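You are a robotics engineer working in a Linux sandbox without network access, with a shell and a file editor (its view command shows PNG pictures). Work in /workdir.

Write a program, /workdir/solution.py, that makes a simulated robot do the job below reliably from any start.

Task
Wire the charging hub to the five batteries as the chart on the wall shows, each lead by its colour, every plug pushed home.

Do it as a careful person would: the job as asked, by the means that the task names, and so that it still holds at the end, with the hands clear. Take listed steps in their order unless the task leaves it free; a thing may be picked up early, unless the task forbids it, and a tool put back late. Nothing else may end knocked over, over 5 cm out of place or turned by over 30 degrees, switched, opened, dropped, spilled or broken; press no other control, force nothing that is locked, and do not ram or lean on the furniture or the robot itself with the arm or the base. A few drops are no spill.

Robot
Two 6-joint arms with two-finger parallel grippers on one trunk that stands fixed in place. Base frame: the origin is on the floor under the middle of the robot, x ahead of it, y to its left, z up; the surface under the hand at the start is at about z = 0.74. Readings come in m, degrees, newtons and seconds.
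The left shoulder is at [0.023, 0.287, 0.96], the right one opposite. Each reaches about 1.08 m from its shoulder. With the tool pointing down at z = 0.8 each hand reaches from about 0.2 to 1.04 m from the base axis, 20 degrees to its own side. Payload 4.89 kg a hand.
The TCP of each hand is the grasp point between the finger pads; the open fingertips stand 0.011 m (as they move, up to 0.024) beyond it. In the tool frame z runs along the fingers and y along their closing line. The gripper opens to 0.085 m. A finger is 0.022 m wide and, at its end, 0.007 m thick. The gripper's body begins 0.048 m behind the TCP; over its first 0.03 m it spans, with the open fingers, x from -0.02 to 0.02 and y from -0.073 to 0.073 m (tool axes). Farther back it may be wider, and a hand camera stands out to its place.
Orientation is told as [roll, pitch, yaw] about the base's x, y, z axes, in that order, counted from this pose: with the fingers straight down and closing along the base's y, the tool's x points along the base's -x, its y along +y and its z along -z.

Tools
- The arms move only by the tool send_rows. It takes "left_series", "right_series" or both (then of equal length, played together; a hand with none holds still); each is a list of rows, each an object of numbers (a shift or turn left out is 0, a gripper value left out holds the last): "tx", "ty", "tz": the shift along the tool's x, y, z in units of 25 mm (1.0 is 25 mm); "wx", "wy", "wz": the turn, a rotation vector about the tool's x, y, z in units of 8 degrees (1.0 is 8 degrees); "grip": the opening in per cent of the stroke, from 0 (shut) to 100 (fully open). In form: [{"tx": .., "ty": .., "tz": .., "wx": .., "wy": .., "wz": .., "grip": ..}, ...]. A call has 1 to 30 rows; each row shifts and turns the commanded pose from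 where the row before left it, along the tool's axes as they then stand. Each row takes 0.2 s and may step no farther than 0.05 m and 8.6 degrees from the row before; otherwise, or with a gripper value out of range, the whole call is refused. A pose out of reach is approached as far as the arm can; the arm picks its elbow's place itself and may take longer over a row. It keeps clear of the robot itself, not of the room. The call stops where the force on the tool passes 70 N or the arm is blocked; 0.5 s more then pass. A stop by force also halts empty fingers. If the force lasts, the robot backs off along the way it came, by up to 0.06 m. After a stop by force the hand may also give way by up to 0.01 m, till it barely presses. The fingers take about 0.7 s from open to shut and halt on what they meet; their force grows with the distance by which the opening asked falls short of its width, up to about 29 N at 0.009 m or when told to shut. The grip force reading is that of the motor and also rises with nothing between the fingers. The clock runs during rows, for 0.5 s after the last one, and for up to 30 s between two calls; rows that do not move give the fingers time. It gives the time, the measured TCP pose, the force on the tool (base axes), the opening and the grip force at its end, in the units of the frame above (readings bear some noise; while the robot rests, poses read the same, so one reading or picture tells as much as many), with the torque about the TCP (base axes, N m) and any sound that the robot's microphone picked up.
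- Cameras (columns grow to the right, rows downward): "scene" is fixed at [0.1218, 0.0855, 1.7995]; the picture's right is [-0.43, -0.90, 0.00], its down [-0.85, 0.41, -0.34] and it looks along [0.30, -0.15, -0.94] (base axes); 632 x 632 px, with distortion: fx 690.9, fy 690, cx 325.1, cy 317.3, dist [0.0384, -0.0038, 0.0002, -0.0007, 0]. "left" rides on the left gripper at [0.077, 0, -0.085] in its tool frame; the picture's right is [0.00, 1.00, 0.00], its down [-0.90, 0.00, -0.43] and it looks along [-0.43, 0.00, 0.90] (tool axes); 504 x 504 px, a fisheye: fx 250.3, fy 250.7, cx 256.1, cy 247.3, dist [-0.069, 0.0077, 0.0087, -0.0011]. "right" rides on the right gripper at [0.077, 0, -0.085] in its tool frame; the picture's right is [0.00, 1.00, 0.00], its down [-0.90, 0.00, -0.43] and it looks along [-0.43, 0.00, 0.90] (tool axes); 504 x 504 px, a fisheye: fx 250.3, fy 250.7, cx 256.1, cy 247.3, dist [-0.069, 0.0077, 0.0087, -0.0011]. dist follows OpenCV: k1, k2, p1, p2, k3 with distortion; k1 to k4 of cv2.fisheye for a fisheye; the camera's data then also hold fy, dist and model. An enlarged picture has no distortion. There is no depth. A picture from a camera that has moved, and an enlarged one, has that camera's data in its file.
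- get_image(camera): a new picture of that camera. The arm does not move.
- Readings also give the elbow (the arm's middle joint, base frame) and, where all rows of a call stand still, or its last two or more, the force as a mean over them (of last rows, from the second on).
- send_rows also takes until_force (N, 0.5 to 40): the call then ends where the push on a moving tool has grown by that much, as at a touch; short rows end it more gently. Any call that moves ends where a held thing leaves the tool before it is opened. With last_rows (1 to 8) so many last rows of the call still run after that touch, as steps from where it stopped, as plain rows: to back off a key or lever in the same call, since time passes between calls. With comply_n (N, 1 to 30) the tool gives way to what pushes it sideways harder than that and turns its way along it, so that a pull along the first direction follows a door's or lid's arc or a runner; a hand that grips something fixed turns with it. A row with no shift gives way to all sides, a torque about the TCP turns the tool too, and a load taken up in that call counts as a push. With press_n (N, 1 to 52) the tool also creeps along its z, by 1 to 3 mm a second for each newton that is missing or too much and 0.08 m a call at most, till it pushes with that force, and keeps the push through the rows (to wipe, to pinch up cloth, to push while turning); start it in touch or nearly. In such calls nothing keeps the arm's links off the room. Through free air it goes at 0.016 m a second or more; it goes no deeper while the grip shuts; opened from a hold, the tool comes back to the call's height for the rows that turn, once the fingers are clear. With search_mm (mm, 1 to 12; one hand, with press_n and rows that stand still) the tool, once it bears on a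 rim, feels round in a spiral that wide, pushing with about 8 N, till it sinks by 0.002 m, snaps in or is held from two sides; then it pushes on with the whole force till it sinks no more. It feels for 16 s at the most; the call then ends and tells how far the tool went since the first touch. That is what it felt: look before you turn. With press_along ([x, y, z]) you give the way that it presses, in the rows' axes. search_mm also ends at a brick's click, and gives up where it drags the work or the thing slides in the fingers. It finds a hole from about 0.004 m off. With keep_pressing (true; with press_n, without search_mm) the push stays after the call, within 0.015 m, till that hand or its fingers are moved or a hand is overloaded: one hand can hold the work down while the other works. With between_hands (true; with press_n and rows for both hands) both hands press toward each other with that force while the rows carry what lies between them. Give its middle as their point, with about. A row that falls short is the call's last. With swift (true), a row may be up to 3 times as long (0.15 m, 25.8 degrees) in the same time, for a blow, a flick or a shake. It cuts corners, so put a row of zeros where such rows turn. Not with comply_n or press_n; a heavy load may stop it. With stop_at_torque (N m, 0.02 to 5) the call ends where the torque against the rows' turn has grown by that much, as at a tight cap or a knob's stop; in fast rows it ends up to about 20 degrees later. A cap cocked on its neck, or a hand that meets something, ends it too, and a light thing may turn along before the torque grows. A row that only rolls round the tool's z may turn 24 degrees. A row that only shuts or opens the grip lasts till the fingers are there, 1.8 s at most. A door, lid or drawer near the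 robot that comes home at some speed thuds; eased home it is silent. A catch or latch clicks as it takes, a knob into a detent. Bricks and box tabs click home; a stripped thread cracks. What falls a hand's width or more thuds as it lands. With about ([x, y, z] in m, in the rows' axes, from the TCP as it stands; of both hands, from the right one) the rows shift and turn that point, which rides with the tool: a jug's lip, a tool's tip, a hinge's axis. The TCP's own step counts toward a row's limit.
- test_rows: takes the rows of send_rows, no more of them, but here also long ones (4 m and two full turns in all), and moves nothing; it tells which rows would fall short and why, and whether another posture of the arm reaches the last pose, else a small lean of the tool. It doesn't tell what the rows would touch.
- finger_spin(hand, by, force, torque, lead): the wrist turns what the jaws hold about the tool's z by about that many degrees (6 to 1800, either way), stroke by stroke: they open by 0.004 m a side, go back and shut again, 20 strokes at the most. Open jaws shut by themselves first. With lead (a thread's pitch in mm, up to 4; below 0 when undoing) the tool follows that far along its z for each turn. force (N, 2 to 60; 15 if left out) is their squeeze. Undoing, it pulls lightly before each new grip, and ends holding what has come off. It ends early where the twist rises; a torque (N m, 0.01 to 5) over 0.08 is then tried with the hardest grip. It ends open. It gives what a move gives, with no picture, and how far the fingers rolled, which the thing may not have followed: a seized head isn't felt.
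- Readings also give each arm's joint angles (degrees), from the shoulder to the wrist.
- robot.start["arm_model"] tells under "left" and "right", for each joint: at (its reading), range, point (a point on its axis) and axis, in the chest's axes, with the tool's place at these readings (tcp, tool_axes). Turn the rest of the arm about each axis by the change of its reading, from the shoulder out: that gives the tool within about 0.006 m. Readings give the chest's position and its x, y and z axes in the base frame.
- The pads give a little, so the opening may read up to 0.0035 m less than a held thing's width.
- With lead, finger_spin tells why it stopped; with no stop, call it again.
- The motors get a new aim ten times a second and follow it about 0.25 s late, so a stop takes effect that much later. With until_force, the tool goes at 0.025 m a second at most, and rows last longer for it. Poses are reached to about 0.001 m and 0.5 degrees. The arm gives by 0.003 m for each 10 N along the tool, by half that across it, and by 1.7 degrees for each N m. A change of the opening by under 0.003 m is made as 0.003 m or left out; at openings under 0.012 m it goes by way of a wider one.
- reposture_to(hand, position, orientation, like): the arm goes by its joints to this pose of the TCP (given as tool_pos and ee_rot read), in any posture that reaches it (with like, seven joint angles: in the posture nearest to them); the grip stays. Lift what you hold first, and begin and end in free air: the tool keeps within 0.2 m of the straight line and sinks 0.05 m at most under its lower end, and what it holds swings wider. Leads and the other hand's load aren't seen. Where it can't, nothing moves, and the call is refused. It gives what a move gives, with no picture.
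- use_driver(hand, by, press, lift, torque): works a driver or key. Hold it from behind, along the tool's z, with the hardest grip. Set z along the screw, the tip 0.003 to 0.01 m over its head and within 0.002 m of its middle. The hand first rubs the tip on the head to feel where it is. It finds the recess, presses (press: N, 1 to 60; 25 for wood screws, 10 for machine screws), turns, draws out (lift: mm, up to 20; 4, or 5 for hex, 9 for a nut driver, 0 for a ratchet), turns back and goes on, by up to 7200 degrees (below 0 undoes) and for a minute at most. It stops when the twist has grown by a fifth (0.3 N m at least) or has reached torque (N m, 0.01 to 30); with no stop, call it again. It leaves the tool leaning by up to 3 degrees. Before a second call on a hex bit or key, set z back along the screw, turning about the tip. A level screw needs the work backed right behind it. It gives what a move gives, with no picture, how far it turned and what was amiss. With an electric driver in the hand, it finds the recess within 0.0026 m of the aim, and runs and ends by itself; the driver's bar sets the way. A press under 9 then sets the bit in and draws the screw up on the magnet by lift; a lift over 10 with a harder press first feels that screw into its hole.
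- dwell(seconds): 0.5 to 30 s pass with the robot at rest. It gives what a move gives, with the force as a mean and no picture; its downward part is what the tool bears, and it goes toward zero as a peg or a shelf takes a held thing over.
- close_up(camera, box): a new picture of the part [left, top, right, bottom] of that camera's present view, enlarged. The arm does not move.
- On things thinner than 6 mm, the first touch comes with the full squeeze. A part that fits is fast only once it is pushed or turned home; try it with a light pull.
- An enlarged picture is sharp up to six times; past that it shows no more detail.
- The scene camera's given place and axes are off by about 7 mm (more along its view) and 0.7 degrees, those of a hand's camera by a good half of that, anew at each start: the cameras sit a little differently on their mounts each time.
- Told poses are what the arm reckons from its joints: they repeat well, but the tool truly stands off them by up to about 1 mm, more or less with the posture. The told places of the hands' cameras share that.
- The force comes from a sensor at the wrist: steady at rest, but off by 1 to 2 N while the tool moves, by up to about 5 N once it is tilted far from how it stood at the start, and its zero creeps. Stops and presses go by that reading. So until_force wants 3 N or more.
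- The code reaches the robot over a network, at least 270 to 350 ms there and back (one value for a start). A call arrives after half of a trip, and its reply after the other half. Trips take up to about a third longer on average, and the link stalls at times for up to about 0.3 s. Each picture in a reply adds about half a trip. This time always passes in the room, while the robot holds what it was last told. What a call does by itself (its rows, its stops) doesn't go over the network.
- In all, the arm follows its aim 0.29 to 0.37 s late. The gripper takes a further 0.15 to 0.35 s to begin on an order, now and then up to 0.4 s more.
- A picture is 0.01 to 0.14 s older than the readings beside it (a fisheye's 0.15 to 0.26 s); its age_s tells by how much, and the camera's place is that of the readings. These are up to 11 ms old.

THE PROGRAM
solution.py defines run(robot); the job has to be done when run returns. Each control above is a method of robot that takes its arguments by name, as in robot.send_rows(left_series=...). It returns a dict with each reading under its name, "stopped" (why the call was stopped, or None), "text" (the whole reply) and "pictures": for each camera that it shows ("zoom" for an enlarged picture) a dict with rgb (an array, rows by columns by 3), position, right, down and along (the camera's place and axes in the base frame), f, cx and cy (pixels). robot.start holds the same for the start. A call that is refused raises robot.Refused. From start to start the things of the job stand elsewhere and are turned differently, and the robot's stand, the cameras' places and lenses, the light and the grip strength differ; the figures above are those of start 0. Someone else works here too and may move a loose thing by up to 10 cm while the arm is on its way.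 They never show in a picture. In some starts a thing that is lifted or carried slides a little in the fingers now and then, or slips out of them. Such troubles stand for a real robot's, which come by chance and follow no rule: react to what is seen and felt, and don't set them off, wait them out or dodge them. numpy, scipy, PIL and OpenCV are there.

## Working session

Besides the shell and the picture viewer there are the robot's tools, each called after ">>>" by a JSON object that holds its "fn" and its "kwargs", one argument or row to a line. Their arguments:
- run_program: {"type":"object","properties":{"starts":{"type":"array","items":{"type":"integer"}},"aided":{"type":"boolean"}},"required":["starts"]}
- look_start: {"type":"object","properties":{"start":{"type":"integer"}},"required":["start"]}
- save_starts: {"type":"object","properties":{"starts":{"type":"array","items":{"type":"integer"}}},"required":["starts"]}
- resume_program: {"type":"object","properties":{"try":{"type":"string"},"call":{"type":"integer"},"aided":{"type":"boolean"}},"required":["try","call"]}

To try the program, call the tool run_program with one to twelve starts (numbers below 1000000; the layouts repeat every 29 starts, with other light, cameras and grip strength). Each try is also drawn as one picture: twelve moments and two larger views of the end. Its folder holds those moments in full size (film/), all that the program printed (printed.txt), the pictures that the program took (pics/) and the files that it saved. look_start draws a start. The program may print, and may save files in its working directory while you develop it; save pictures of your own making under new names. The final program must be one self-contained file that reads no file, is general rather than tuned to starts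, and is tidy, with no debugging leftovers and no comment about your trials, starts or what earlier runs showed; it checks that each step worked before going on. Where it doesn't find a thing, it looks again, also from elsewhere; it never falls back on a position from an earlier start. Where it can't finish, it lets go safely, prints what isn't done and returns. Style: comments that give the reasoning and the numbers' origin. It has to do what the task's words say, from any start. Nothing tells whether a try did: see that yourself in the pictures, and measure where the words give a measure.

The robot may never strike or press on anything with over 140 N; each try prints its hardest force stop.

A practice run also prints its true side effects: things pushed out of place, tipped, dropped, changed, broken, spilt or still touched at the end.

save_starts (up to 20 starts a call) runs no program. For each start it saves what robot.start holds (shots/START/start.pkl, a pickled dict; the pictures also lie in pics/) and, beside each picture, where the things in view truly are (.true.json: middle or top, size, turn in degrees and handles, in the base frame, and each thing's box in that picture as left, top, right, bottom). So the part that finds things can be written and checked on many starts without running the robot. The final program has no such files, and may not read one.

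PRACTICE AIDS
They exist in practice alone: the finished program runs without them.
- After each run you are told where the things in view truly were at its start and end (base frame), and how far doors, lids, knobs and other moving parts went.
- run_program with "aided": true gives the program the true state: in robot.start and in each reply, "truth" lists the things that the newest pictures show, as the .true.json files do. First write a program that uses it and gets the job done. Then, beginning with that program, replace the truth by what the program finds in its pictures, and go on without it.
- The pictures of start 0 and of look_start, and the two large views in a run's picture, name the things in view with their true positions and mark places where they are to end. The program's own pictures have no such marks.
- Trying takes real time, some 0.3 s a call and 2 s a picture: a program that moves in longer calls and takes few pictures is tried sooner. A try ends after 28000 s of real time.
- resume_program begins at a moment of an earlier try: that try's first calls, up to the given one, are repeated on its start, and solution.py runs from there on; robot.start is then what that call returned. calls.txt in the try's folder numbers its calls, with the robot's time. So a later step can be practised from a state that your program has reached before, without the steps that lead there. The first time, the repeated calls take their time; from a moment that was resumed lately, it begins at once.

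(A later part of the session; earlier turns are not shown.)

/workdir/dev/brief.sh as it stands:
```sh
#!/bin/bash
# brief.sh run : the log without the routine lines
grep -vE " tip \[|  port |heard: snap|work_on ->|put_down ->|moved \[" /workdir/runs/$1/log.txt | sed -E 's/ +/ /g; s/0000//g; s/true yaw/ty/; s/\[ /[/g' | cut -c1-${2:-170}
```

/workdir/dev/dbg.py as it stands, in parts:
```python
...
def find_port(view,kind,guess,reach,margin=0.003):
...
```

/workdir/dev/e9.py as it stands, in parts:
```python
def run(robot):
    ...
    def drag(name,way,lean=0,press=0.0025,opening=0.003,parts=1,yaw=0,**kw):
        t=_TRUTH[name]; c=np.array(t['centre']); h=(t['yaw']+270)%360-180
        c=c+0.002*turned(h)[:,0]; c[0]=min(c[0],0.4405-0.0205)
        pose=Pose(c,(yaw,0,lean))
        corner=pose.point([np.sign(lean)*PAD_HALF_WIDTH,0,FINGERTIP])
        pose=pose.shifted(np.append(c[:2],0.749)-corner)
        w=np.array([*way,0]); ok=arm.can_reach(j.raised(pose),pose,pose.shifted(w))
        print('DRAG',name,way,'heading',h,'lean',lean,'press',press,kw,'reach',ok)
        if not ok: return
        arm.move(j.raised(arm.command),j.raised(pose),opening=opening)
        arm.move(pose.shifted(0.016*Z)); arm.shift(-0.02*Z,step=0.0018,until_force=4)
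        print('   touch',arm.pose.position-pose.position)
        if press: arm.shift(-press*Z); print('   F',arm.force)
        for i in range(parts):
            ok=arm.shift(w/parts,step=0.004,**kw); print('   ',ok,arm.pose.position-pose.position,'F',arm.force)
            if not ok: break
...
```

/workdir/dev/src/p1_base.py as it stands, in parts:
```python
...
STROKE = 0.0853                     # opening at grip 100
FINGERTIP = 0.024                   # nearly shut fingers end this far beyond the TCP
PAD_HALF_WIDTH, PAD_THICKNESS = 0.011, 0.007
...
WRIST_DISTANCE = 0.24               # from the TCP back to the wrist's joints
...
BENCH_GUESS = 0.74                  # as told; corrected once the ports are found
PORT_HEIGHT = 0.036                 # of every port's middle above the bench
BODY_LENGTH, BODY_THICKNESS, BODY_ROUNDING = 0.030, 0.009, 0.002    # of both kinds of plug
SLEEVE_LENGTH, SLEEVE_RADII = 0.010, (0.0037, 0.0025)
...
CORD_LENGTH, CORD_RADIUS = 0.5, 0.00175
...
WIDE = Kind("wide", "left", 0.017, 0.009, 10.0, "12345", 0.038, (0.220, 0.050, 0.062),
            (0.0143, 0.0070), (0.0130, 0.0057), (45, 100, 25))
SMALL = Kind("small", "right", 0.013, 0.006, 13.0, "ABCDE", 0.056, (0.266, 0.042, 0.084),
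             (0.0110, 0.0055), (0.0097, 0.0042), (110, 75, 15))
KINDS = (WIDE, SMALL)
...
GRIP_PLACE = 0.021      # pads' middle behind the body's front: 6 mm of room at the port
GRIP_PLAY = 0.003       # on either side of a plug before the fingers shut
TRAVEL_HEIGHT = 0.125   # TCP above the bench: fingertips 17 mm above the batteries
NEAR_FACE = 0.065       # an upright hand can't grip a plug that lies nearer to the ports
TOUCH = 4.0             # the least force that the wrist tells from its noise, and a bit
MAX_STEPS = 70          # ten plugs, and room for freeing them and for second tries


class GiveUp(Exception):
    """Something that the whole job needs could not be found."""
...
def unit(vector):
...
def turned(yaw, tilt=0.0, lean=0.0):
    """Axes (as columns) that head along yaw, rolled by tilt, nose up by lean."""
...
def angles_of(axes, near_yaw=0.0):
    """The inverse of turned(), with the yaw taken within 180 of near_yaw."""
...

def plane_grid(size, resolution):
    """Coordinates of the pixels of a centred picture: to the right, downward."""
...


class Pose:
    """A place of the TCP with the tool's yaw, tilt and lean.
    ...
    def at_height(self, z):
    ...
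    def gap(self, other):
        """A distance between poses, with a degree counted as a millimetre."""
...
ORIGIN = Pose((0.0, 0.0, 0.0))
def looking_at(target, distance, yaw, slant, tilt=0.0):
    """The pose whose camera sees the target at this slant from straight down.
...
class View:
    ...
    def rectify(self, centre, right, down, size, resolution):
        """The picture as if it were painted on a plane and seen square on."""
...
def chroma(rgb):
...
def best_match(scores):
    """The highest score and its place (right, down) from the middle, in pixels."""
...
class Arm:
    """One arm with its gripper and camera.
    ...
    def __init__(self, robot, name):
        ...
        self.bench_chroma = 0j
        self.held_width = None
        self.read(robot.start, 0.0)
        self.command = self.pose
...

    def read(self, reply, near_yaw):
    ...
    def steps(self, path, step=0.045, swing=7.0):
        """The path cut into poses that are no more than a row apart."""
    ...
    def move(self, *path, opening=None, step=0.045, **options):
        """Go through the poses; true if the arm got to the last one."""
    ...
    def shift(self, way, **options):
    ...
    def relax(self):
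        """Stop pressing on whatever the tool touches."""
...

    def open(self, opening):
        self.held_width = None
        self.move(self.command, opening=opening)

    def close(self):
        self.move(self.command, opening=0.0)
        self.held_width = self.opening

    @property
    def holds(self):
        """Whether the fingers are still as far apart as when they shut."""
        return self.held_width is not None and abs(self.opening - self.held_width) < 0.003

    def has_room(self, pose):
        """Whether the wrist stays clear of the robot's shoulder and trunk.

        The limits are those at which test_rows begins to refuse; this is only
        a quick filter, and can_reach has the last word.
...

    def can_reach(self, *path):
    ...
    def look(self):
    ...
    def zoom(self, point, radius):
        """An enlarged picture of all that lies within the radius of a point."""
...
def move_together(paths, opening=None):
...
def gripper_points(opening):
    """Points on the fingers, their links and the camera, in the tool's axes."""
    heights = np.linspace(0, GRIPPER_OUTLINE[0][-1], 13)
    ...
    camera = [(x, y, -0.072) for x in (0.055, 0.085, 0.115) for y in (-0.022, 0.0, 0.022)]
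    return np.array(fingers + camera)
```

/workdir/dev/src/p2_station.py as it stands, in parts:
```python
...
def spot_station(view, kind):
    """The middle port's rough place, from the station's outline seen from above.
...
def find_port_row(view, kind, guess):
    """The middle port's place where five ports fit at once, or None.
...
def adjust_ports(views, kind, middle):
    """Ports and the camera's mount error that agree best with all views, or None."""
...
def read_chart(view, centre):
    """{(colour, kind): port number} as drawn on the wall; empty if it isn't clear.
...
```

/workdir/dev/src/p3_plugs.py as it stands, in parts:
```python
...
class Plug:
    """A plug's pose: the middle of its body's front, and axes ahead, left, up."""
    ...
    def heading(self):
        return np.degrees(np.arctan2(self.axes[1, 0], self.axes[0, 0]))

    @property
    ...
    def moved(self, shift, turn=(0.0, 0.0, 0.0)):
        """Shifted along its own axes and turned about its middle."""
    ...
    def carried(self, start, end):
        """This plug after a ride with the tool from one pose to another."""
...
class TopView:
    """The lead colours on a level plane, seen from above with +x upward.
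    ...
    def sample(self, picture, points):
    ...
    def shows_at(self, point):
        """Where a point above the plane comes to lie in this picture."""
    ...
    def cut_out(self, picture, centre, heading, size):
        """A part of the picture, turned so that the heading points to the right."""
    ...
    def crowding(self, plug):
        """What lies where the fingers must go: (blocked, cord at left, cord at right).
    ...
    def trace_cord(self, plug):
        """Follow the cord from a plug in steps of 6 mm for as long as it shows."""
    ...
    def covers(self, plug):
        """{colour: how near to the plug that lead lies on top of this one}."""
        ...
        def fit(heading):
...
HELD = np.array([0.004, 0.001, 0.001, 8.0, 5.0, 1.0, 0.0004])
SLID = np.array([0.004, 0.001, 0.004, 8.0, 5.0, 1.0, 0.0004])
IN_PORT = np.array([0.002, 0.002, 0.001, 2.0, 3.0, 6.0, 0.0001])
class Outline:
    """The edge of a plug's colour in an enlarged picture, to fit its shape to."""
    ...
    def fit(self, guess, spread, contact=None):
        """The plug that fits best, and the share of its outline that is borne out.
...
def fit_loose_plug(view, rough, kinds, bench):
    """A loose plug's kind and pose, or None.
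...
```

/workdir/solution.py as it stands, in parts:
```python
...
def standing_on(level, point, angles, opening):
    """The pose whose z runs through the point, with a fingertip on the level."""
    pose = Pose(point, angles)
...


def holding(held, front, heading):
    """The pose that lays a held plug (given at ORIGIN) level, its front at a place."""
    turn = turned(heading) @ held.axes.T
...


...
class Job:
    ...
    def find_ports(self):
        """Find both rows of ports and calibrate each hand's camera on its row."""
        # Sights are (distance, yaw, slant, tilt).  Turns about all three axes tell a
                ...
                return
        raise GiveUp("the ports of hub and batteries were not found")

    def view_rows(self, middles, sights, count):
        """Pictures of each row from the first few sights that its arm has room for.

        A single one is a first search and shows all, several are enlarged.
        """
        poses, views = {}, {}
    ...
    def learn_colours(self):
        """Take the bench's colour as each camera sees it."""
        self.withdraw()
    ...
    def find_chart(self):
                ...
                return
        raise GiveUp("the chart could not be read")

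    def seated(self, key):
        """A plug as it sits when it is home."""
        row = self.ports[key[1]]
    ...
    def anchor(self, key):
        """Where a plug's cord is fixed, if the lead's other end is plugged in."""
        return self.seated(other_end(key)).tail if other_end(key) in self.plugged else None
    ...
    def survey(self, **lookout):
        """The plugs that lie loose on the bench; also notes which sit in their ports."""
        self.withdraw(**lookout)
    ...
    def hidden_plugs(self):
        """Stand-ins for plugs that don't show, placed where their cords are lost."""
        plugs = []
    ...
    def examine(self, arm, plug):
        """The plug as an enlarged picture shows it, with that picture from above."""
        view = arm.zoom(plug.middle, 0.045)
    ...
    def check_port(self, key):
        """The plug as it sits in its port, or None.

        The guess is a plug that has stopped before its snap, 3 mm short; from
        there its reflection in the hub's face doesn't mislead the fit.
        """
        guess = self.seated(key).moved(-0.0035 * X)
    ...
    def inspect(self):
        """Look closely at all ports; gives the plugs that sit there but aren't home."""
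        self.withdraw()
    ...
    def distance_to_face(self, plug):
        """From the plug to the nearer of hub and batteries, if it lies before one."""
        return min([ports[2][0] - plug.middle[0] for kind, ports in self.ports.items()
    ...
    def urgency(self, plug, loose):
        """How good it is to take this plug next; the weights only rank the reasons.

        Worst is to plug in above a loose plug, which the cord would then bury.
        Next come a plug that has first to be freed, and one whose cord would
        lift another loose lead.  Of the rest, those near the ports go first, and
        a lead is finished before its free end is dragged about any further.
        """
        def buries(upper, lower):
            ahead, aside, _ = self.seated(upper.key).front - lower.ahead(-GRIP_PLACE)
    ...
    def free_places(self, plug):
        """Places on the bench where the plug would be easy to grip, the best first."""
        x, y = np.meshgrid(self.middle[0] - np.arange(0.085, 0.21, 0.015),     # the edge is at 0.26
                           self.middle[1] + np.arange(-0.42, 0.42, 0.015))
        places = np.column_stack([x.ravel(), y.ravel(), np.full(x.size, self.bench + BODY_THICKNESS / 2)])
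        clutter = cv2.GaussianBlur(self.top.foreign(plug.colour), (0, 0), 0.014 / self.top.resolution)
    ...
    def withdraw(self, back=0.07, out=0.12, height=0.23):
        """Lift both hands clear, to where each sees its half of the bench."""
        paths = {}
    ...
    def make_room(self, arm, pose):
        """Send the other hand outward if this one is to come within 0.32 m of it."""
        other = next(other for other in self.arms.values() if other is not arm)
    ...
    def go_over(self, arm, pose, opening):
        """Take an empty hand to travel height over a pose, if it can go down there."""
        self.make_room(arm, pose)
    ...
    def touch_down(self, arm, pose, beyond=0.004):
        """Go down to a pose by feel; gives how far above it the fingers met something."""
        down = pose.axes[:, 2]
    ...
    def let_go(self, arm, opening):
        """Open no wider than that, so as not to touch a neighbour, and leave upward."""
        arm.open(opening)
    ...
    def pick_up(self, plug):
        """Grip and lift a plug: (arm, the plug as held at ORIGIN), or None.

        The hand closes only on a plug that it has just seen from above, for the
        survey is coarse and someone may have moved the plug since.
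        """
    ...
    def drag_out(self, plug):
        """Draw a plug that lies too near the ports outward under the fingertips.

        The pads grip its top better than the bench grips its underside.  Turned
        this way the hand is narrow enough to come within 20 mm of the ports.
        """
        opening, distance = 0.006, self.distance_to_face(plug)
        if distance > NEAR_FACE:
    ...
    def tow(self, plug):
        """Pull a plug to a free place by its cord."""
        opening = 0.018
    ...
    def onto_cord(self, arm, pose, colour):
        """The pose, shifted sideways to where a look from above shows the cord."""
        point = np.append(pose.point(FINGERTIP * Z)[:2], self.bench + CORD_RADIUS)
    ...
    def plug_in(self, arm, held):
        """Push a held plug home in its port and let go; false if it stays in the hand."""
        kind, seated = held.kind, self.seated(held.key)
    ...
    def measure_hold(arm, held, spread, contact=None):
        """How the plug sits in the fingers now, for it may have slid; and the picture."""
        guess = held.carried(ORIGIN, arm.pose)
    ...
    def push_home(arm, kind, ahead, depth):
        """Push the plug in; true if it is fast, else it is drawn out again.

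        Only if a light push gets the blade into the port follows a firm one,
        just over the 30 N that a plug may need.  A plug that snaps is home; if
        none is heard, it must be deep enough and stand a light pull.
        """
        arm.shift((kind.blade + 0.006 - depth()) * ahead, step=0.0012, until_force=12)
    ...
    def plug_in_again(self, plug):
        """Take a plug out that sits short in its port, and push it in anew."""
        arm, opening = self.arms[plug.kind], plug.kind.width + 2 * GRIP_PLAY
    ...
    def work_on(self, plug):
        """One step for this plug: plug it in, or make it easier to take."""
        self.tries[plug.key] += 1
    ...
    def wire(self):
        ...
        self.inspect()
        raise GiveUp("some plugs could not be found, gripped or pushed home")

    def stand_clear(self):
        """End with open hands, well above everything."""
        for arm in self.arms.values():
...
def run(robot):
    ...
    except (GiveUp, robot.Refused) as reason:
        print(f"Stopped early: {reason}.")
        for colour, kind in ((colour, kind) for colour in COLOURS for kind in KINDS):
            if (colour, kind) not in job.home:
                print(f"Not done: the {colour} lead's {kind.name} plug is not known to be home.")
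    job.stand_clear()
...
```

```bash
cd /workdir && dev/brief.sh 013_start23 190 | sed -n 1,150p
```

```text
 23 22.5 find_ports -> None ([0.441 0.1201 0.7765 0.4408 -0.0319 0.7765], [0.4421 -0.1522 0.7755 0.4397 -0.3762 0.7755]) ([0.0033 -0.0009 0.0035 0. 0.0059 0.0082], [-0. -0.0059 -0.0029 0.003
 29 31.6 find_chart -> None bA b2 gB g4 oD o5 rC r1 yE y3 
 32 35.2 survey v021 real 87 rW(-21,102,87) rS(-40,-443,-93) oW(-118,250,84) oS(-182,-291,-99) yW(-51,233,84) yS(-92,-310,-96) gW(-195,64,120) gS(-106,-468,-84) bW(-212,112,87) bS(-227,-433,
 32 35.2 work_on <yellow small [349. -310.5 746. ] a[-96. 0. -0.]>
 35 42.4 loose v022_examine <yellow small [349. -311.1 744.4] a[-95. -0. 0.4]> 0.8900 err [-0.8 0.9 0.4] ty -94. tilt 90 (0.7400, 0.7490)
 38 48.8 touch_down -> 0.0001 right <[349.5 -305.1 764. ] [-95. 0. 0.]>
 39 50.6 close -> 0.0127 42.8000 z 0.2000
 40 52.2 plug_in right <yellow small [5.7 0. -19.8] a[0. 0. 0.3]>
 49 70.6 plug_in -> True
 52 72.4 survey v025 real 176 rW(-20,102,87) rS(-39,-444,-93) oW(-118,250,84) oS(-182,-291,-99) yW(-69,97,81) gW(-194,64,117) gS(-106,-469,-87) bW(-212,112,87) bS(-227,-433,-93) 
 52 72.4 work_on <yellow wide [371.9 97.4 746. ] a[81. 0. -0.]>
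 55 79.2 loose v026_examine <yellow wide [373.3 100.1 744.4] a[81.8 0.1 -1. ]> 0.9000 err [-0.8 -0.4 0.4] ty 82. tilt 90 (0.7400, 0.7490)
 58 85.4 touch_down -> -0.0001 left <[372.4 94.2 764. ] [81.8 0. 0. ]>
 59 87.0 close -> 0.0168 42.9000 z 0.2000
 60 88.6 plug_in left <yellow wide [5.5 -0. -19.8] a[0. 0. -1.]>
 71 112.1 plug_in -> True
 74 114.2 survey v029 real 264 rW(-21,103,87) rS(-39,-444,-93) oW(-118,250,81) oS(-182,-291,-99) gW(-194,64,117) gS(-106,-469,-87) bW(-212,113,87) bS(-227,-433,-93) 
 74 114.2 work_on <red wide [420.1 102.8 746. ] a[87. 0. -0.]>
 76 114.2 survey v031 real 269 rW(-21,102,87) rS(-39,-444,-93) oW(-118,250,84) oS(-182,-291,-99) gW(-195,64,120) gS(-106,-469,-87) bW(-212,112,87) bS(-227,-433,-93) 
 76 114.2 work_on <red wide [420.3 102.3 746. ] a[87. 0. -0.]>
 76 114.2 drag_out <red wide [420.3 102.3 746. ] a[87. 0. -0.]>
 80 125.7 touch_down -> 0.0001 left <[420.4 102.3 773. ] [0. 0. 0.]>
 82 131.5 drag_out -> True
 85 133.3 survey v033 real 303 rW(-48,102,93) rS(-39,-444,-93) oW(-118,250,81) oS(-182,-291,-99) gW(-195,64,117) gS(-106,-469,-87) bW(-213,112,87) bS(-227,-433,-93) 
 85 133.3 work_on <orange wide [322.4 250.3 746. ] a[81. 0. -0.]>
 88 139.4 loose v034_examine <orange wide [323.7 252. 744.4] a[83.1 0. -0.5]> 0.8900 err [-0.3 -0.5 0.4] ty 83. tilt 90 (0.7400, 0.7490)
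 91 145.7 touch_down -> 0. left <[323. 246. 764.] [83.1 0. 0. ]>
 92 147.3 close -> 0.0168 42.4000 z 0.2000
 93 149.0 plug_in left <orange wide [6. 0. -19.8] a[0. -0. -0.3]>
 102 167.3 plug_in -> True
 105 169.7 survey v037 real 382 rW(-48,103,93) rS(-39,-444,-90) oS(-171,-291,-93) gW(-201,67,102) gS(-106,-468,-87) bW(-213,113,87) bS(-227,-433,-93) 
 105 169.7 work_on <orange small [269.6 -290.6 746. ] a[-93. 0. -0.]>
 108 175.8 loose v038_examine <orange small [268.9 -291.7 747.8] a[34. -82.4 -129.3]> 0.8600 err [-0.9 1.2 2. ] ty 124. tilt 90 (0.7400, 0.7530)
 111 182.8 touch_down -> -0.0004 right <[273.7 -286.2 767.1] [-95.5 -13. 0. ]>
 112 184.4 close -> 0.0092 43. z 2.7000
 113 186.0 put_down right <orange small [5.8 -0.2 -19.5] a[0. 6.6 -5.8]> <orange small [269.6 -290.6 746. ] a[-93. 0. -0.]>
 116 191.5 tip_over right <orange small [269.6 -290.6 746. ] a[-93. 0. -0.]> -93.
 118 195.5 tip_over -> None
 123 202.3 survey v040 real 442 rW(-48,102,93) rS(-40,-443,-93) oS(-179,-221,-54) gW(-200,68,102) gS(-106,-468,-87) bW(-216,110,75) bS(-227,-426,-93) 
 123 202.3 work_on <orange small [262.2 -221. 746. ] a[-54. 0. -0.]>
 126 207.3 loose v041_examine <orange small [262.8 -223.1 746. ] a[128.3 89.6 -178.2]> 0.8900 err [-0.4 0.5 0. ] ty -93. tilt 90 (0.7400, 0.7530)
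 129 214.2 touch_down -> 0.0001 right <[259.3 -218.3 764. ] [-53.4 0. 0. ]>
 130 216.0 close -> 0.0088 43.3000 z 0.4000
 131 217.6 put_down right <orange small [5.4 -0. -18.4] a[0. 0. -0.2]> <orange small [262.2 -221. 746. ] a[-54. 0. -0.]>
 134 223.0 tip_over right <orange small [262.2 -221. 746. ] a[-54. 0. -0.]> -54.
 136 227.0 tip_over -> None
 141 232.8 survey v043 real 489 rW(-48,102,93) rS(-40,-443,-93) oS(-152,-189,-39) gW(-200,68,102) gS(-106,-468,-84) bW(-216,109,69) bS(-227,-422,-90) 
 141 232.8 work_on <orange small [288.8 -188.7 746. ] a[-39. 0. -0.]>
 144 237.3 loose v044_examine <orange small [289.4 -189.4 746.1] a[140. 89.5 178.4]> 0.8900 err [-0.2 0.9 0.1] ty -77. tilt 90 (0.7400, 0.7530)
 147 243.9 touch_down -> 0.0004 right <[284.7 -185.6 764. ] [-38.4 0. 0. ]>
 148 245.7 close -> 0.0092 42.9000 z 0.6000
 149 247.3 put_down right <orange small [5.8 0. -18.5] a[0. 0.1 0.1]> <orange small [288.8 -188.7 746. ] a[-39. 0. -0.]>
 152 252.8 tip_over right <orange small [288.8 -188.7 746. ] a[-39. 0. -0.]> -39.
 154 257.0 tip_over -> None
 159 262.3 survey v046 real 561 rW(-48,102,93) rS(-40,-444,-93) oS(-190,-199,-45) gW(-200,67,102) gS(-107,-468,-87) bW(-217,110,69) bS(-227,-422,-90) 
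 159 262.3 work_on <green small [334.3 -468.4 746. ] a[-87. 0. -0.]>
 162 267.9 loose v047_examine <green small [336.1 -468.8 744.4] a[-86.9 -0.5 0.8]> 0.8700 err [-1. 1.2 0.4] ty -86. tilt 90 (0.7400, 0.7490)
 165 274.3 touch_down -> 0.0002 right <[335.8 -462.8 764. ] [-86.9 0. 0. ]>
 166 276.1 close -> 0.0132 42.7000 z 0.7000
 167 277.7 plug_in right <green small [5.8 -0. -20.3] a[0. -0. 0.5]>
 176 295.8 plug_in -> True
 179 298.0 survey v050 real 669 rW(-48,102,93) rS(-39,-444,-93) oS(-215,-209,-63) gW(-204,73,99) bW(-217,110,66) bS(-227,-421,-90) 
 179 298.0 work_on <green wide [236.9 72.8 746. ] a[99. 0. -0.]>
 182 304.4 loose v051_examine <green wide [237.6 75.2 744.4] a[100. -0. -2.]> 0.8900 err [-0.3 -0.3 -0.6] ty 100. tilt 88 (0.7400, 0.7500)
 185 310.5 touch_down -> 0.0001 left <[238.7 69.3 764. ] [100. 0. 0.]>
 186 312.1 close -> 0.0172 42.9000 z 0.3000
 187 313.7 plug_in left <green wide [5.7 0. -19.9] a[0. -0.1 -2.1]>
 197 333.7 plug_in -> True
 200 336.0 survey v054 real 756 rW(-48,102,93) rS(-39,-443,-93) oS(-222,-214,-69) bW(-218,111,66) bS(-227,-421,-90) 
 200 336.0 work_on <red wide [393. 102.2 746. ] a[93. 0. -0.]>
 203 341.9 loose v055_examine <red wide [394.2 104.8 744.4] a[94.5 -0.4 0.1]> 0.8900 err [-0.8 -0.7 0.4] ty 95. tilt 90 (0.7400, 0.7490)
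 206 348.3 touch_down -> -0.0002 left <[392.6 98.6 765.7] [94.5 -5.5 0. ]>
 207 349.9 close -> 0.0176 42.3000 z 1.6000
 208 351.5 plug_in left <red wide [5.8 0. -21.3] a[0. 2.7 0.1]>
 218 371.2 plug_in -> True
 221 373.0 survey v058 real 846 rS(-37,-354,-81) oS(-222,-214,-69) bW(-217,111,66) bS(-227,-422,-90) 
 221 373.0 work_on <red small [404.3 -353.6 746. ] a[-81. 0. -0.]>
 223 373.0 survey v060 real 852 rS(-37,-353,-81) oS(-222,-214,-69) bW(-217,111,66) bS(-227,-421,-90) 
 223 373.0 work_on <red small [404.2 -353.5 746. ] a[-81. 0. -0.]>
 223 373.0 drag_out <red small [404.2 -353.5 746. ] a[-81. 0. -0.]>
 223 373.0 drag_out -> False
 223 373.0 tow <red small [404.2 -353.5 746. ] a[-81. 0. -0.]>
 230 387.7 touch_down -> -0.0002 right <[380.4 -168.5 765.5] [-77. 6. 0.]>
 231 389.3 close -> 0.0015 42.4000 z 1.5000
 235 400.6 tow -> True
 238 403.6 survey v063 real 945 rS(-72,-275,-42) oS(-222,-213,-66) bW(-217,110,66) bS(-227,-422,-90) 
 238 403.6 work_on <orange small [219.3 -213.4 746. ] a[-66. 0. -0.]>
 241 408.7 loose v064_examine <orange small [219.2 -216.7 747.6] a[-137.9 84.8 -70. ]> 0.8700 err [-0.6 1.2 1.8] ty -75. tilt 90 (0.7400, 0.7530)
 244 415.8 touch_down -> -0.0004 right <[221. -209.5 767.1] [-68. -13. 0.]>
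 245 417.6 close -> 0.0092 42.7000 z 2.8000
 246 419.2 put_down right <orange small [6.3 -0.1 -19.7] a[0. 6.4 -5. ]> <orange small [219.3 -213.4 746. ] a[-66. 0. -0.]>
 249 424.6 tip_over right <orange small [219.3 -213.4 746. ] a[-66. 0. -0.]> -66.
 251 428.6 tip_over -> None
 256 434.6 survey v066 real 1047 rS(-67,-279,-42) oS(-174,-166,-51) bW(-217,110,66) bS(-227,-421,-90) 
 256 434.6 work_on <red small [373.5 -278.8 746. ] a[-42. 0. -0.]>
 259 439.4 loose v067_examine <red small [374.6 -278.3 744.4] a[-43. 0.1 -1.7]> 0.8800 err [-0.9 1. -0.5] ty -42. tilt 89 (0.7400, 0.7500)
 262 445.4 touch_down -> 0.0001 right <[370.2 -274.2 764. ] [-43. 0. 0.]>
 263 447.0 close -> 0.0127 43.1000 z 0.2000
 264 448.6 plug_in right <red small [5.6 0. -19.8] a[0. -0. -1.5]>
 275 469.7 plug_in -> True
 278 471.7 survey v070 real 1166 oS(-182,-168,-48) bW(-217,111,66) bS(-227,-421,-90) 
 278 471.7 work_on <orange small [258.9 -167.8 746. ] a[-48. 0. -0.]>
 281 476.2 loose v071_examine <orange small [258.3 -169.8 746.1] a[-170. 89.6 -120.9]> 0.8900 err [-1. 0.7 0.1] ty -55. tilt 90 (0.7400, 0.7530)
 284 483.2 touch_down -> 0. right <[254.4 -165.3 764. ] [-49.1 0. 0. ]>
 285 484.8 close -> 0.0092 42.9000 z 0.1000
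 286 486.6 put_down right <orange small [6.2 -0. -18. ] a[0. 0. -0.3]> <orange small [258.9 -167.8 746. ] a[-48. 0. -0.]>
 289 492.0 tip_over right <orange small [258.9 -167.8 746. ] a[-48. 0. -0.]> -48.
 291 496.0 tip_over -> None
 296 501.5 survey v073 real 1260 oS(-205,-180,-54) bW(-217,110,66) bS(-227,-421,-90) 
 296 501.5 work_on <orange small [236.1 -180. 746. ] a[-54. 0. -0.]>
 299 506.2 loose v074_examine <orange small [236.3 -183.1 746. ] a[-53.7 -26.3 -0.5]> 0.8700 err [0.1 0.5 -1. ] ty -53. tilt 90 (0.7400, 0.7540)
 302 513.0 touch_down -> 0. right <[232.7 -178.3 764. ] [-53.9 0. 0. ]>
 304 516.0 close -> 0.0136 42.9000 z 4.5000
 305 517.6 plug_in right <orange small [6.3 0. -22.5] a[0. -0. -0.4]>
 315 535.8 plug_in -> True
 318 537.6 survey v077 real 1356 bW(-217,111,66) bS(-227,-422,-90) 
 318 537.6 work_on <blue wide [223.6 110.6 746. ] a[66. 0. -0.]>
 321 542.5 loose v078_examine <blue wide [225.1 112.5 744.4] a[65.5 0.1 -1.5]> 0.8800 err [-0.1 -0.9 0.4] ty 66. tilt 90 (0.7400, 0.7490)
 324 548.7 touch_down -> -0.0002 left <[224.4 106.2 765.7] [65.5 5.5 0. ]>
 325 550.5 close -> 0.0176 42.8000 z 1.5000
 326 552.1 plug_in left <blue wide [6. 0. -21.2] a[0. -2.8 -1.6]>
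 336 571.3 plug_in -> True
 339 573.3 survey v081 real 1428 bS(-227,-369,-99) 
 339 573.3 work_on <blue small [213.6 -369.3 746. ] a[-99. 0. -0.]>
 341 577.1 NO REACH left <[215.3 -358.5 766.4] [-99. 0. 27.]> (row 5, 6 (row 5: the arm would meet the other arm; short by 0.103 m and 19.0 degrees; no clear posture reaches the last pose fr
 342 577.1 NO REACH left <[218.6 -357.9 768.4] [-99. -8. 27.]> (row 5, 6 (row 5: the arm would meet the other arm; short by 0.089 m and 16.0 degrees; no clear posture reaches the last pose f
 345 580.4 survey v083 real 1439 bS(-227,-369,-96) 
 345 580.4 work_on <blue small [214.1 -369.4 746. ] a[-96. 0. -0.]>
 345 580.4 drag_out <blue small [214.1 -369.4 746. ] a[-96. 0. -0.]>
 345 580.4 drag_out -> False
 345 580.4 tow <blue small [214.1 -369.4 746. ] a[-96. 0. -0.]>
 351 590.2 touch_down -> 0.0022 left <[361.4 71. 764. ] [24. 0. 0.]>
 353 593.0 tow -> True
 356 595.0 survey v086 real 1467 bS(-227,-369,-99) 
 356 595.0 work_on <blue small [213.6 -369.3 746. ] a[-99. 0. -0.]>
 358 598.6 NO REACH left <[215.3 -358.5 766.4] [-99. 0. 27.]> (row 5, 6 (row 5: the arm would meet the other arm; short by 0.103 m and 19.0 degrees; no clear posture reaches the last pose fr
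 359 598.6 NO REACH left <[218.6 -357.8 768.4] [-99. -8. 27.]> (row 5, 6 (row 5: the arm would meet the other arm; short by 0.088 m and 16.0 degrees; no clear posture reaches the last pose f
 362 601.9 survey v088 real 1477 bS(-227,-369,-99) 
 362 601.9 work_on <blue small [213.7 -369.3 746. ] a[-99. 0. -0.]>
 362 601.9 drag_out <blue small [213.7 -369.3 746. ] a[-99. 0. -0.]>
 362 601.9 drag_out -> False
 362 601.9 tow <blue small [213.7 -369.3 746. ] a[-99. 0. -0.]>
 368 611.2 touch_down -> 0.0025 left <[361. 70.9 764. ] [25. 0. 0.]>
 370 614.0 tow -> True
 373 616.0 survey v091 real 1497 bS(-227,-369,-99) 
 373 616.0 work_on <blue small [213.7 -369.4 746. ] a[-99. 0. -0.]>
 375 619.7 NO REACH left <[215.4 -358.5 766.4] [-99. 0. 27.]> (row 5, 6 (row 5: the arm would meet the other arm; short by 0.104 m and 19.0 degrees; no clear posture reaches the last pose fr
 376 619.7 NO REACH left <[218.7 -357.9 768.4] [-99. -8. 27.]> (row 5, 6 (row 5: the arm would meet the other arm; short by 0.089 m and 16.0 degrees; no clear posture reaches the last pose f
 379 623.0 survey v093 real 1510 bS(-227,-369,-99) 
 379 623.0 work_on <blue small [213.7 -369.4 746. ] a[-99. 0. -0.]>
```

```bash
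cd /workdir && cp -r dev/src dev/src_013 && python - <<'E'
import re
def sub(path, old, new, count=1):
    s=open(path).read()
    assert s.count(old)>=1, old
    assert count!=1 or s.count(old)==1, ('multi',old)
    open(path,'w').write(s.replace(old,new))
p1,p3,p4='dev/src/p1_base.py','dev/src/p3_plugs.py','dev/src/p4_job.py'
sub(p1,'''MAX_STEPS = 70          # ten plugs, and room for freeing them and for second tries
''','''MAX_TRIES = 16          # steps for one plug: a few ways of freeing it, and second tries
''')
sub(p1,'''        self.held_width = None
        self.read(robot.start, 0.0)''','''        self.shut = False
        self.read(robot.start, 0.0)''')
sub(p1,'''    def open(self, opening):
        self.held_width = None
        self.move(self.command, opening=opening)

    def close(self):
        self.move(self.command, opening=0.0)
        self.held_width = self.opening

    @property
    def holds(self):
        """Whether the fingers are still as far apart as when they shut."""
        return self.held_width is not None and abs(self.opening - self.held_width) < 0.003
''','''    def open(self, opening):
        self.shut = False
        self.move(self.command, opening=opening)

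    def close(self):
        self.shut = True
        self.move(self.command, opening=0.0)

    def holds(self, width):
        """Whether something at least about that wide keeps the shut fingers apart."""
        return self.shut and self.opening > width - 0.0015
''')
sub(p1,'''    """Points on the fingers, their links and the camera, in the tool's axes."""''','''    """Points on the fingers, their links, the camera and the wrist, in the tool's axes."""''')
sub(p1,'''    return np.array(fingers + camera)''','''    wrist = [(radius * np.cos(phase), radius * np.sin(phase), -back)
             for back, radius in ((0.09, 0.045), (0.12, 0.045), (0.15, 0.05), (WRIST_DISTANCE, 0.09))
             for phase in np.radians(range(0, 360, 30))]
    return np.array(fingers + camera + wrist)''')
sub(p3,'''    @property
    def lies_flat(self):
        return abs(self.axes[2, 2]) > np.cos(np.radians(15))
''','''    @property
    def roll(self):
        """About its length, from lying flat on either face."""
        return (np.degrees(np.arctan2(self.axes[2, 1], self.axes[2, 2])) + 90) % 180 - 90

    @property
    def on_its_side(self):
        return abs(self.roll) > 45
''')
sub(p3,'''        return np.degrees(np.arctan2(self.axes[1, 0], self.axes[0, 0]))
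''','''        return heading_of(self.axes[:, 0])
''')
sub(p1,'''def plane_grid(size, resolution):''','''def heading_of(way):
    return np.degrees(np.arctan2(way[1], way[0]))


def plane_grid(size, resolution):''')
E
cat > dev/src/p4_job.py <<'E'
# --- The job -----------------------------------------------------------------
# A way to take hold of something: with which arm, where, and how far open.
Hold = namedtuple("Hold", "arm pose opening")


def standing_on(level, point, angles, opening):
    """The pose whose z runs through the point, with a fingertip on the level."""
    pose = Pose(point, angles)
    corners = pose.point([(i * PAD_HALF_WIDTH, j * (opening / 2 + PAD_THICKNESS), FINGERTIP)
                          for i in (-1, 1) for j in (-1, 1)])
    return pose.shifted((level - corners[:, 2].min()) / pose.axes[2, 2] * pose.axes[:, 2])


def holding(held, front, heading, roll=0.0):
    """The pose that lays a held plug (given at ORIGIN) level, its front at a place."""
    turn = turned(heading, roll) @ held.axes.T
    return Pose(front - turn @ held.front, angles_of(turn))


def gripped(plug, arm):
    """The plug, given at ORIGIN, once the fingers have shut on it.

    The pads centre it and turn it square to them.  But its edges stick on them,
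    so they roll it only part of the way, and not at all if they stay too far apart.
    """
    yaw, tilt, _ = arm.pose.angles
    stuck = plug.on_its_side or arm.opening > plug.kind.width + 0.0015
    axes = turned(yaw, plug.roll if stuck else (plug.roll + tilt) / 2, plug.pitch)
    held = replace(plug, front=plug.middle + BODY_LENGTH / 2 * axes[:, 0], axes=axes)
    held = held.carried(arm.pose, ORIGIN)
    return replace(held, front=held.front * (1, 0, 1))


def other_end(key):
    return key[0], SMALL if key[1] is WIDE else WIDE


class Job:
    def __init__(self, robot):
        self.robot = robot
        self.arms = {kind: Arm(robot, kind.hand) for kind in KINDS}
        self.bench = BENCH_GUESS
        self.ports = {}             # kind: its five ports
        self.middle = None          # half way between the two middle ports
        self.chart = {}             # (colour, kind): port number
        self.plugged = set()        # the (colour, kind) that sit in their ports
        self.home = set()           # those that the last inspection found pushed home
        self.tries = Counter()      # steps spent on each plug
        self.moves = Counter()      # those of them that were to free it
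        self.misses = Counter()     # failures to grip it since it was last moved
        self.top = None             # the latest TopView of the bench

    # Getting to know the place

    def find_ports(self):
        """Find both rows of ports and calibrate each hand's camera on its row."""
        # Sights are (distance, yaw, slant, tilt).  Turns about all three axes tell a
        # shifted camera from shifted ports, two distances tell it from a turned one.
        first_sights = [(0.22, 0, 47, 0), (0.22, 0, 38, 0), (0.22, 0, 30, 0)]
        sights = [(0.20, 35, 45, 0), (0.17, 0, 30, 0), (0.20, -35, 45, 0), (0.20, 0, 38, -22),
                  (0.27, 0, 42, 0), (0.20, 0, 38, 22), (0.18, 0, 42, 0), (0.19, -35, 33, 0),
                  (0.19, 35, 33, 0), (0.26, 0, 30, 0), (0.19, 0, 30, 22), (0.19, 0, 30, -22)]
        for x, y in ((None, None), (0.50, 0.15), (0.60, 0.25), (0.45, 0.30)):
            if x:
                move_together({arm: [arm.command.at_height(1.0), Pose((x, arm.side * y, 1.05))]
                               for arm in self.arms.values()}, STROKE)
            rough = {kind: spot_station(arm.look(), kind)
                     for kind, arm in self.arms.items() if kind not in self.ports}
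            middles = {kind: find_port_row(views[0], kind, rough[kind])
                       for kind, views in self.view_rows(rough, first_sights, 1).items()}
            for kind, views in self.view_rows(middles, sights, 6).items():
                result = adjust_ports(views, kind, middles[kind])
                if result:
                    self.ports[kind], self.arms[kind].mount_error = result
            if len(self.ports) == len(KINDS):
                self.middle = np.mean([ports[2] for ports in self.ports.values()], axis=0)
                self.bench = self.middle[2] - PORT_HEIGHT
                return
        raise GiveUp("the ports of hub and batteries were not found")

    def view_rows(self, middles, sights, count):
        """Pictures of each row from the first few sights that its arm has room for.

        A single one is a first search and shows all, several are enlarged.
        """
        poses, views = {}, {}
        for kind, middle in middles.items():
            candidates = [] if middle is None else [looking_at(middle, *sight) for sight in sights]
            poses[kind] = [pose for pose in candidates if self.arms[kind].has_room(pose)][:count]
        for number in range(max(map(len, poses.values()), default=0)):
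            arms = {kind: self.arms[kind] for kind in poses if number < len(poses[kind])}
            move_together({arm: [poses[kind][number]] for kind, arm in arms.items()}, STROKE)
            for kind, arm in arms.items():
                view = arm.look() if count == 1 else arm.zoom(middles[kind], 2 * kind.pitch + 0.01)
                views.setdefault(kind, []).append(view)
        return views

    def learn_colours(self):
        """Take the bench's colour as each camera sees it."""
        self.withdraw()
        for kind, arm in self.arms.items():
            patch = self.ports[kind][2] - 0.12 * X - PORT_HEIGHT * Z
            tint = chroma(arm.look().rectify(patch, -Y, -X, (0.4, 0.2), 0.004))
            arm.bench_chroma = np.median(tint.real) + 1j * np.median(tint.imag)

    def find_chart(self):
        """Read the chart, which hangs on the wall behind the ports."""
        arm = self.arm_at(self.middle)
        for aside, up, distance in ((0, 0.2, 0.38), (0, 0.25, 0.46),
                                    (-0.1, 0.2, 0.38), (0.1, 0.2, 0.38)):
            centre = self.middle + (WALL_DISTANCE, aside, up)
            pose = looking_at(centre, distance, 0, 45)
            self.make_room(arm, pose)
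            arm.move(pose, opening=STROKE)
            self.chart = read_chart(arm.zoom(centre, 0.24), centre)
            if self.chart:
                return
        raise GiveUp("the chart could not be read")

    def arm_at(self, point):
        return self.arms[WIDE if point[1] > 0 else SMALL]

    def seated(self, key):
        """A plug as it sits when it is home."""
        row = self.ports[key[1]]
        return Plug(*key, row[self.chart[key]], turned(heading_of(row[0] - row[-1]) - 90))

    def anchor(self, key):
        """Where a plug's cord is fixed, if the lead's other end is plugged in."""
        return self.seated(other_end(key)).tail if other_end(key) in self.plugged else None

    # Looking at the leads

    def survey(self, **lookout):
        """The plugs that lie loose on the bench; also notes which sit in their ports."""
        self.withdraw(**lookout)
        level = self.bench + 0.006      # between the tops of cords and of plugs
        self.top = TopView([arm.look() for arm in self.arms.values()],
                           (self.middle[0] - 0.11, self.middle[1], level), (1.26, 0.4), 0.0015)
        in_port = {}
        for key in self.chart:
            body = [self.top.shows_at(self.seated(key).ahead(-back)) for back in (0.008, 0.016, 0.024)]
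            shows = np.median(self.top.sample(self.top.strength[key[0]], body)) > 0.5
            if shows != (key in self.plugged):
                self.check_port(key)    # a tug on its cord may have pulled it out
            if key in self.plugged:
                in_port[key] = body[1]
        loose = []
        for colour in COLOURS:
            wanted = [kind for kind in KINDS if (colour, kind) not in self.plugged]
            plugs = [plug for plug in (self.top.plugs(colour) if wanted else [])
                     if all(np.linalg.norm(plug.middle - place) > 0.02
                            for key, place in in_port.items() if key[0] == colour)][:len(wanted)]
            if len(plugs) == len(wanted):
                plugs.sort(key=lambda plug: (plug.kind is SMALL, -plug.front[1]))
                plugs = [replace(plug, kind=kind) for plug, kind in zip(plugs, wanted)]
            loose += plugs
        return [plug for plug in loose if self.tries[plug.key] < MAX_TRIES]

    def hidden_plugs(self):
        """Stand-ins for plugs that don't show, placed where their cords are lost."""
        plugs = []
        for key in self.chart.keys() - self.plugged:
            if other_end(key) in self.plugged and self.tries[key] < MAX_TRIES:
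                for place in self.top.trace_cord(self.seated(other_end(key)))[-1:]:
                    axes = turned(place.heading + 180)
                    front = place.point + (BODY_LENGTH + SLEEVE_LENGTH) * axes[:, 0]
                    plugs.append(Plug(*key, front, axes))
        return plugs

    def examine(self, arm, plug):
        """The plug as an enlarged picture shows it, with that picture from above."""
        view = arm.zoom(plug.middle, 0.045)
        top = TopView([view], np.append(plug.middle[:2], self.bench + 0.006), (0.12, 0.12), 0.001)
        rough = min(top.plugs(plug.colour), default=None,
                    key=lambda seen: np.linalg.norm(seen.front - plug.front))
        kinds = [kind for kind in KINDS if (plug.colour, kind) not in self.plugged]
        return rough and fit_loose_plug(view, rough, kinds, self.bench), top

    def check_port(self, key):
        """The plug as it sits in its port, or None.

        The guess is a plug that has stopped before its snap, 3 mm short; from
        there its reflection in the hub's face doesn't mislead the fit.
        """
        guess = self.seated(key).moved(-0.0035 * X)
        view = self.arms[key[1]].zoom(guess.middle, 0.035)
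        plug, share = Outline(view, guess).fit(guess, IN_PORT)
        if share < 0.35:
            self.plugged.discard(key)
            return None
        self.plugged.add(key)
        return plug

    def inspect(self):
        """Look closely at all ports; gives the plugs that sit there but aren't home."""
        self.withdraw()
        move_together({arm: [looking_at(self.ports[kind][2], 0.2, 0, 28)]
                       for kind, arm in self.arms.items()}, STROKE)
        plugs = [plug for plug in map(self.check_port, self.chart) if plug]
        self.home = {plug.key for plug in plugs     # the snap is 3 mm long
                     if self.seated(plug.key).front[0] - plug.front[0] < 0.0012}
        return [plug for plug in plugs if plug.key not in self.home]

    # Planning

    def clearance(self, pose, opening):
        """How far the hand stays from wall, hub, batteries and plugs in their ports."""
        # Boxes are: x from, x to, middle y, half length, height.
        boxes = [(self.middle[0] + WALL_DISTANCE, np.inf, 0.0, np.inf, np.inf)]
        for kind, ports in self.ports.items():
            length, depth, height = kind.box
            x, y, _ = ports[2]
            boxes.append((x, x + depth, y, length / 2, height))
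            if kind is SMALL:       # the batteries stand in a low tray
                boxes.append((x - 0.005, x + depth, y, length / 2 + 0.012, 0.012))
        for key in self.plugged:
            x, y, _ = self.seated(key).front
            boxes.append((x - 0.045, x, y, 0.009, PORT_HEIGHT + BODY_THICKNESS / 2))
        x, y, z = (pose.point(gripper_points(opening)) - self.bench * Z).T
        return min(np.max([near - x, x - far, abs(y - middle) - half, z - top], axis=0).min()
                   for near, far, middle, half, top in boxes)

    def holds_at(self, arm, point, yaws, slants, opening, height=0.0):
        """The holds round a point, at these yaws and (tilt, lean), that have room."""
        for tilt, lean in slants:
            for yaw in yaws:
                # A leaning pad grips with its low corner, so that must come to the point.
                place = point + 0.0002 * lean * turned(yaw)[:, 0]
                pose = standing_on(self.bench + height, place, (yaw, tilt, lean), opening)
                if arm.has_room(pose) and self.clearance(pose, opening) > 0.0025:
                    yield Hold(arm, pose, opening)

    def grips(self, plug, top=None):
        """The holds that are fit for plugging in, the best first.

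        Tilting the hand clears hub and batteries, tilting or leaning it keeps
        the wrist off the shoulder.  But a tilt lifts one finger: past max_tilt,
        or with the other one standing on a cord, it squeezes the plug out.  Only
        the full tilt lifts that finger over a cord on its own side.
        """
        blocked, cord_at_left, cord_at_right = top.crowding(plug) if top else (False,) * 3
        if blocked or plug.on_its_side:
            return []
        slants, tilt = [(0, 0)], plug.kind.max_tilt
        if cord_at_left != cord_at_right:
            slants += [(tilt if cord_at_left else -tilt, 0)]
        elif not cord_at_left:
            slants += [(share * tilt, 0) for share in (0.55, -0.55, 1, -1)]
            slants += [(tilt, lean) for lean in (14, 27) for tilt in (0, 8, -8)]
        yaws, sign = [plug.heading], np.sign(plug.heading)
        if abs(plug.heading) > 120:
            # The last joint ends near half a turn: go round the other way, or stay
            # 10 degrees short, which the play between the fingers allows.
            yaws += [plug.heading - sign * less for less in (360, 10, 350)]
        arms = dict.fromkeys([self.arms[plug.kind], self.arm_at(plug.middle)])
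        return [hold for arm in arms for hold in self.holds_at(
            arm, plug.ahead(-GRIP_PLACE), yaws, slants, plug.kind.width + 2 * GRIP_PLAY)]

    def pinches(self, plug, top=None):
        """Rough holds that will do to move a plug, those clear of other leads first.

        Askew and leaning far, the hand finds room nearly everywhere.  A plug on
        its side is taken by its upper half, so that it can topple off the pads.
        """
        top, holds = top or self.top, []
        foreign = top.foreign(plug.colour)
        height = plug.kind.width / 2 if plug.on_its_side else 0.002
        slants = [(0, lean) for lean in (0, 20, -20, 30, -30, -40)]
        for skew in (0, 25, -25, 45, -45):
            yaw = (plug.heading + skew + 180) % 360 - 180
            opening = plug.kind.width + 2 * GRIP_PLAY + 0.0005 * abs(skew)
            clutter = top.cut_out(foreign, top.shows_at(plug.middle), yaw,
                                  (2 * PAD_HALF_WIDTH, opening + 2 * PAD_THICKNESS)).mean()
            if clutter < 0.15 and abs(yaw) < 160:       # one cord covers about 0.1
                holds += [(round(25 * clutter), hold) for hold in self.holds_at(
                    self.arm_at(plug.middle), plug.middle, [yaw], slants, opening, height)]
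        return [hold for _, hold in sorted(holds, key=lambda item: item[0])]

    def presses(self, plug, top=None):
        """Holds with the fingertips on top of a plug that lies near the ports.

        Turned this way the hand is narrow enough to come within 20.5 mm of them.
        """
        distance = self.distance_to_face(plug)
        if distance > NEAR_FACE or plug.on_its_side:
            return []
        points = [plug.middle + along * plug.axes[:, 0] + min(0.004, distance - 0.0205) * X
                  for along in (0.0, -0.008, 0.008)]
        return [hold for point in points for hold in self.holds_at(
            self.arm_at(point), point, [0], [(0, 0)], 0.006, BODY_THICKNESS)]

    def distance_to_face(self, plug):
        """From the plug to the nearer of hub and batteries, if it lies before one."""
        return min([ports[2][0] - plug.middle[0] for kind, ports in self.ports.items()
                    if abs(plug.middle[1] - ports[2][1]) < kind.box[0] / 2 + 0.035], default=1.0)

    def urgency(self, plug, loose):
        """How good it is to take this plug next; the weights only rank the reasons.

        Worst is to plug in above a loose plug, which the cord would then bury.
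        Next come a plug that has first to be freed, one whose cord would lift
        another loose lead, and one whose cord would loop up and so twist the
        lead's other plug on its side.  Of the rest, those near the ports go
        first, and a lead is finished before its free end is dragged any further.
        """
        def buries(upper, lower):
            ahead, aside, _ = self.seated(upper.key).front - lower.ahead(-GRIP_PLACE)
            return (upper is not lower and abs(aside) < 0.04) * np.interp(ahead, (0.08, 0.2), (1, 0))

        score = (2 * sum(buries(other, plug) for other in loose) - 0.7 * self.tries[plug.key]
                 + 1.5 * (other_end(plug.key) in self.plugged) + 8 * (plug.middle - self.middle)[0])
        grips = self.grips(plug, self.top)
        if not grips:
            return score - (2 if self.distance_to_face(plug) < NEAR_FACE else 5)
        lifts = [length for colour, length in self.top.covers(plug).items()
                 if any(other.colour == colour for other in loose)]
        slacks = [CORD_LENGTH - np.linalg.norm(other.tail - self.seated(plug.key).tail)
                  for other in loose if other.key == other_end(plug.key)]
        return (score - 8 * sum(buries(plug, other) for other in loose)
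                - np.interp(min(lifts, default=1.0), (0.05, 0.15), (3, 0))
                - np.interp(max(slacks, default=0.0), (0.05, 0.25), (0, 2.5))
                - 3 * (grips[0].arm is not self.arms[plug.kind])
                - 0.04 * abs(grips[0].pose.angles[1:]).sum() - any(self.top.crowding(plug)))

    def free_places(self, plug):
        """Places on the bench where the plug would be easy to grip, the best first.

        A cord that is fixed at its other end should lie nearly straight there.
        """
        x, y = np.meshgrid(self.middle[0] - np.arange(0.085, 0.21, 0.015),  # the edge is at 0.26
                           self.middle[1] + np.arange(-0.42, 0.42, 0.015))
        level = np.full(x.size, self.bench + BODY_THICKNESS / 2)
        places = np.column_stack([x.ravel(), y.ravel(), level])
        clutter = cv2.GaussianBlur(self.top.foreign(plug.colour), (0, 0), 0.014 / self.top.resolution)
        costs = 3 * self.top.sample(clutter, places) + np.linalg.norm(places - plug.middle, axis=1)
        anchor = self.anchor(plug.key)
        if anchor is not None:
            span = np.linalg.norm(places - anchor, axis=1) / CORD_LENGTH
            places, costs = places[span < 0.88], (costs + (0.8 - span).clip(0))[span < 0.88]
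        return [place for place in places[np.argsort(costs)]
                if self.arms[plug.kind].has_room(Pose(place))]

    # Moving

    def raised(self, pose):
        return pose.at_height(max(pose.position[2], self.bench + TRAVEL_HEIGHT))

    def hover(self, pose):
        """Above a pose, where the fingers don't hide what lies at it from the camera."""
        yaw, _, lean = pose.angles
        return self.raised(pose.shifted(0.0018 * max(-lean, 0) * turned(yaw)[:, 0]))

    def withdraw(self, back=0.07, out=0.12, height=0.23):
        """Lift both hands clear, to where each sees its half of the bench."""
        paths = {}
        for kind, arm in self.arms.items():
            x, y, _ = self.ports[kind][2]
            lookout = Pose((x - back, y + arm.side * out, self.bench + height))
            if arm.command.gap(lookout) > 0.01:
                paths[arm] = [self.raised(arm.command), lookout]
        if paths:
            move_together(paths)

    def make_room(self, arm, pose):
        """Send the other hand outward if this one is to come within 0.32 m of it."""
        other = next(other for other in self.arms.values() if other is not arm)
        lack = 0.34 - other.side * (other.command.position[1] - pose.position[1])
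        if lack > 0.02:
            other.shift(lack * other.side * Y)

    def go_over(self, arm, pose, opening):
        """Take an empty hand to travel height over a pose, if it can go down there."""
        self.make_room(arm, pose)
        path = self.raised(arm.command), self.hover(pose)
        return arm.can_reach(*path, self.raised(pose), pose) and arm.move(*path, opening=opening)

    def approach(self, plug, find_holds):
        """Bring a hand over a plug: (hold, plug and bench as seen from there), or None.

        The hand goes down only on a plug that it has just seen from above, for
        the survey is coarse and someone may have moved the plug since.
        """
        key, arm, top = plug.key, None, None
        for _ in range(4):
            for hold in find_holds(plug, top)[:10]:
                if hold.arm is arm and arm.command.gap(self.hover(hold.pose)) < 0.03:
                    if arm.can_reach(self.raised(hold.pose), hold.pose):
                        if abs(arm.opening - hold.opening) > 0.002:
                            arm.open(hold.opening)
                        return hold, plug, top
                    continue
                if arm not in (None, hold.arm):
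                    self.withdraw()
                if self.go_over(*hold):
                    arm = hold.arm
                    break
            else:
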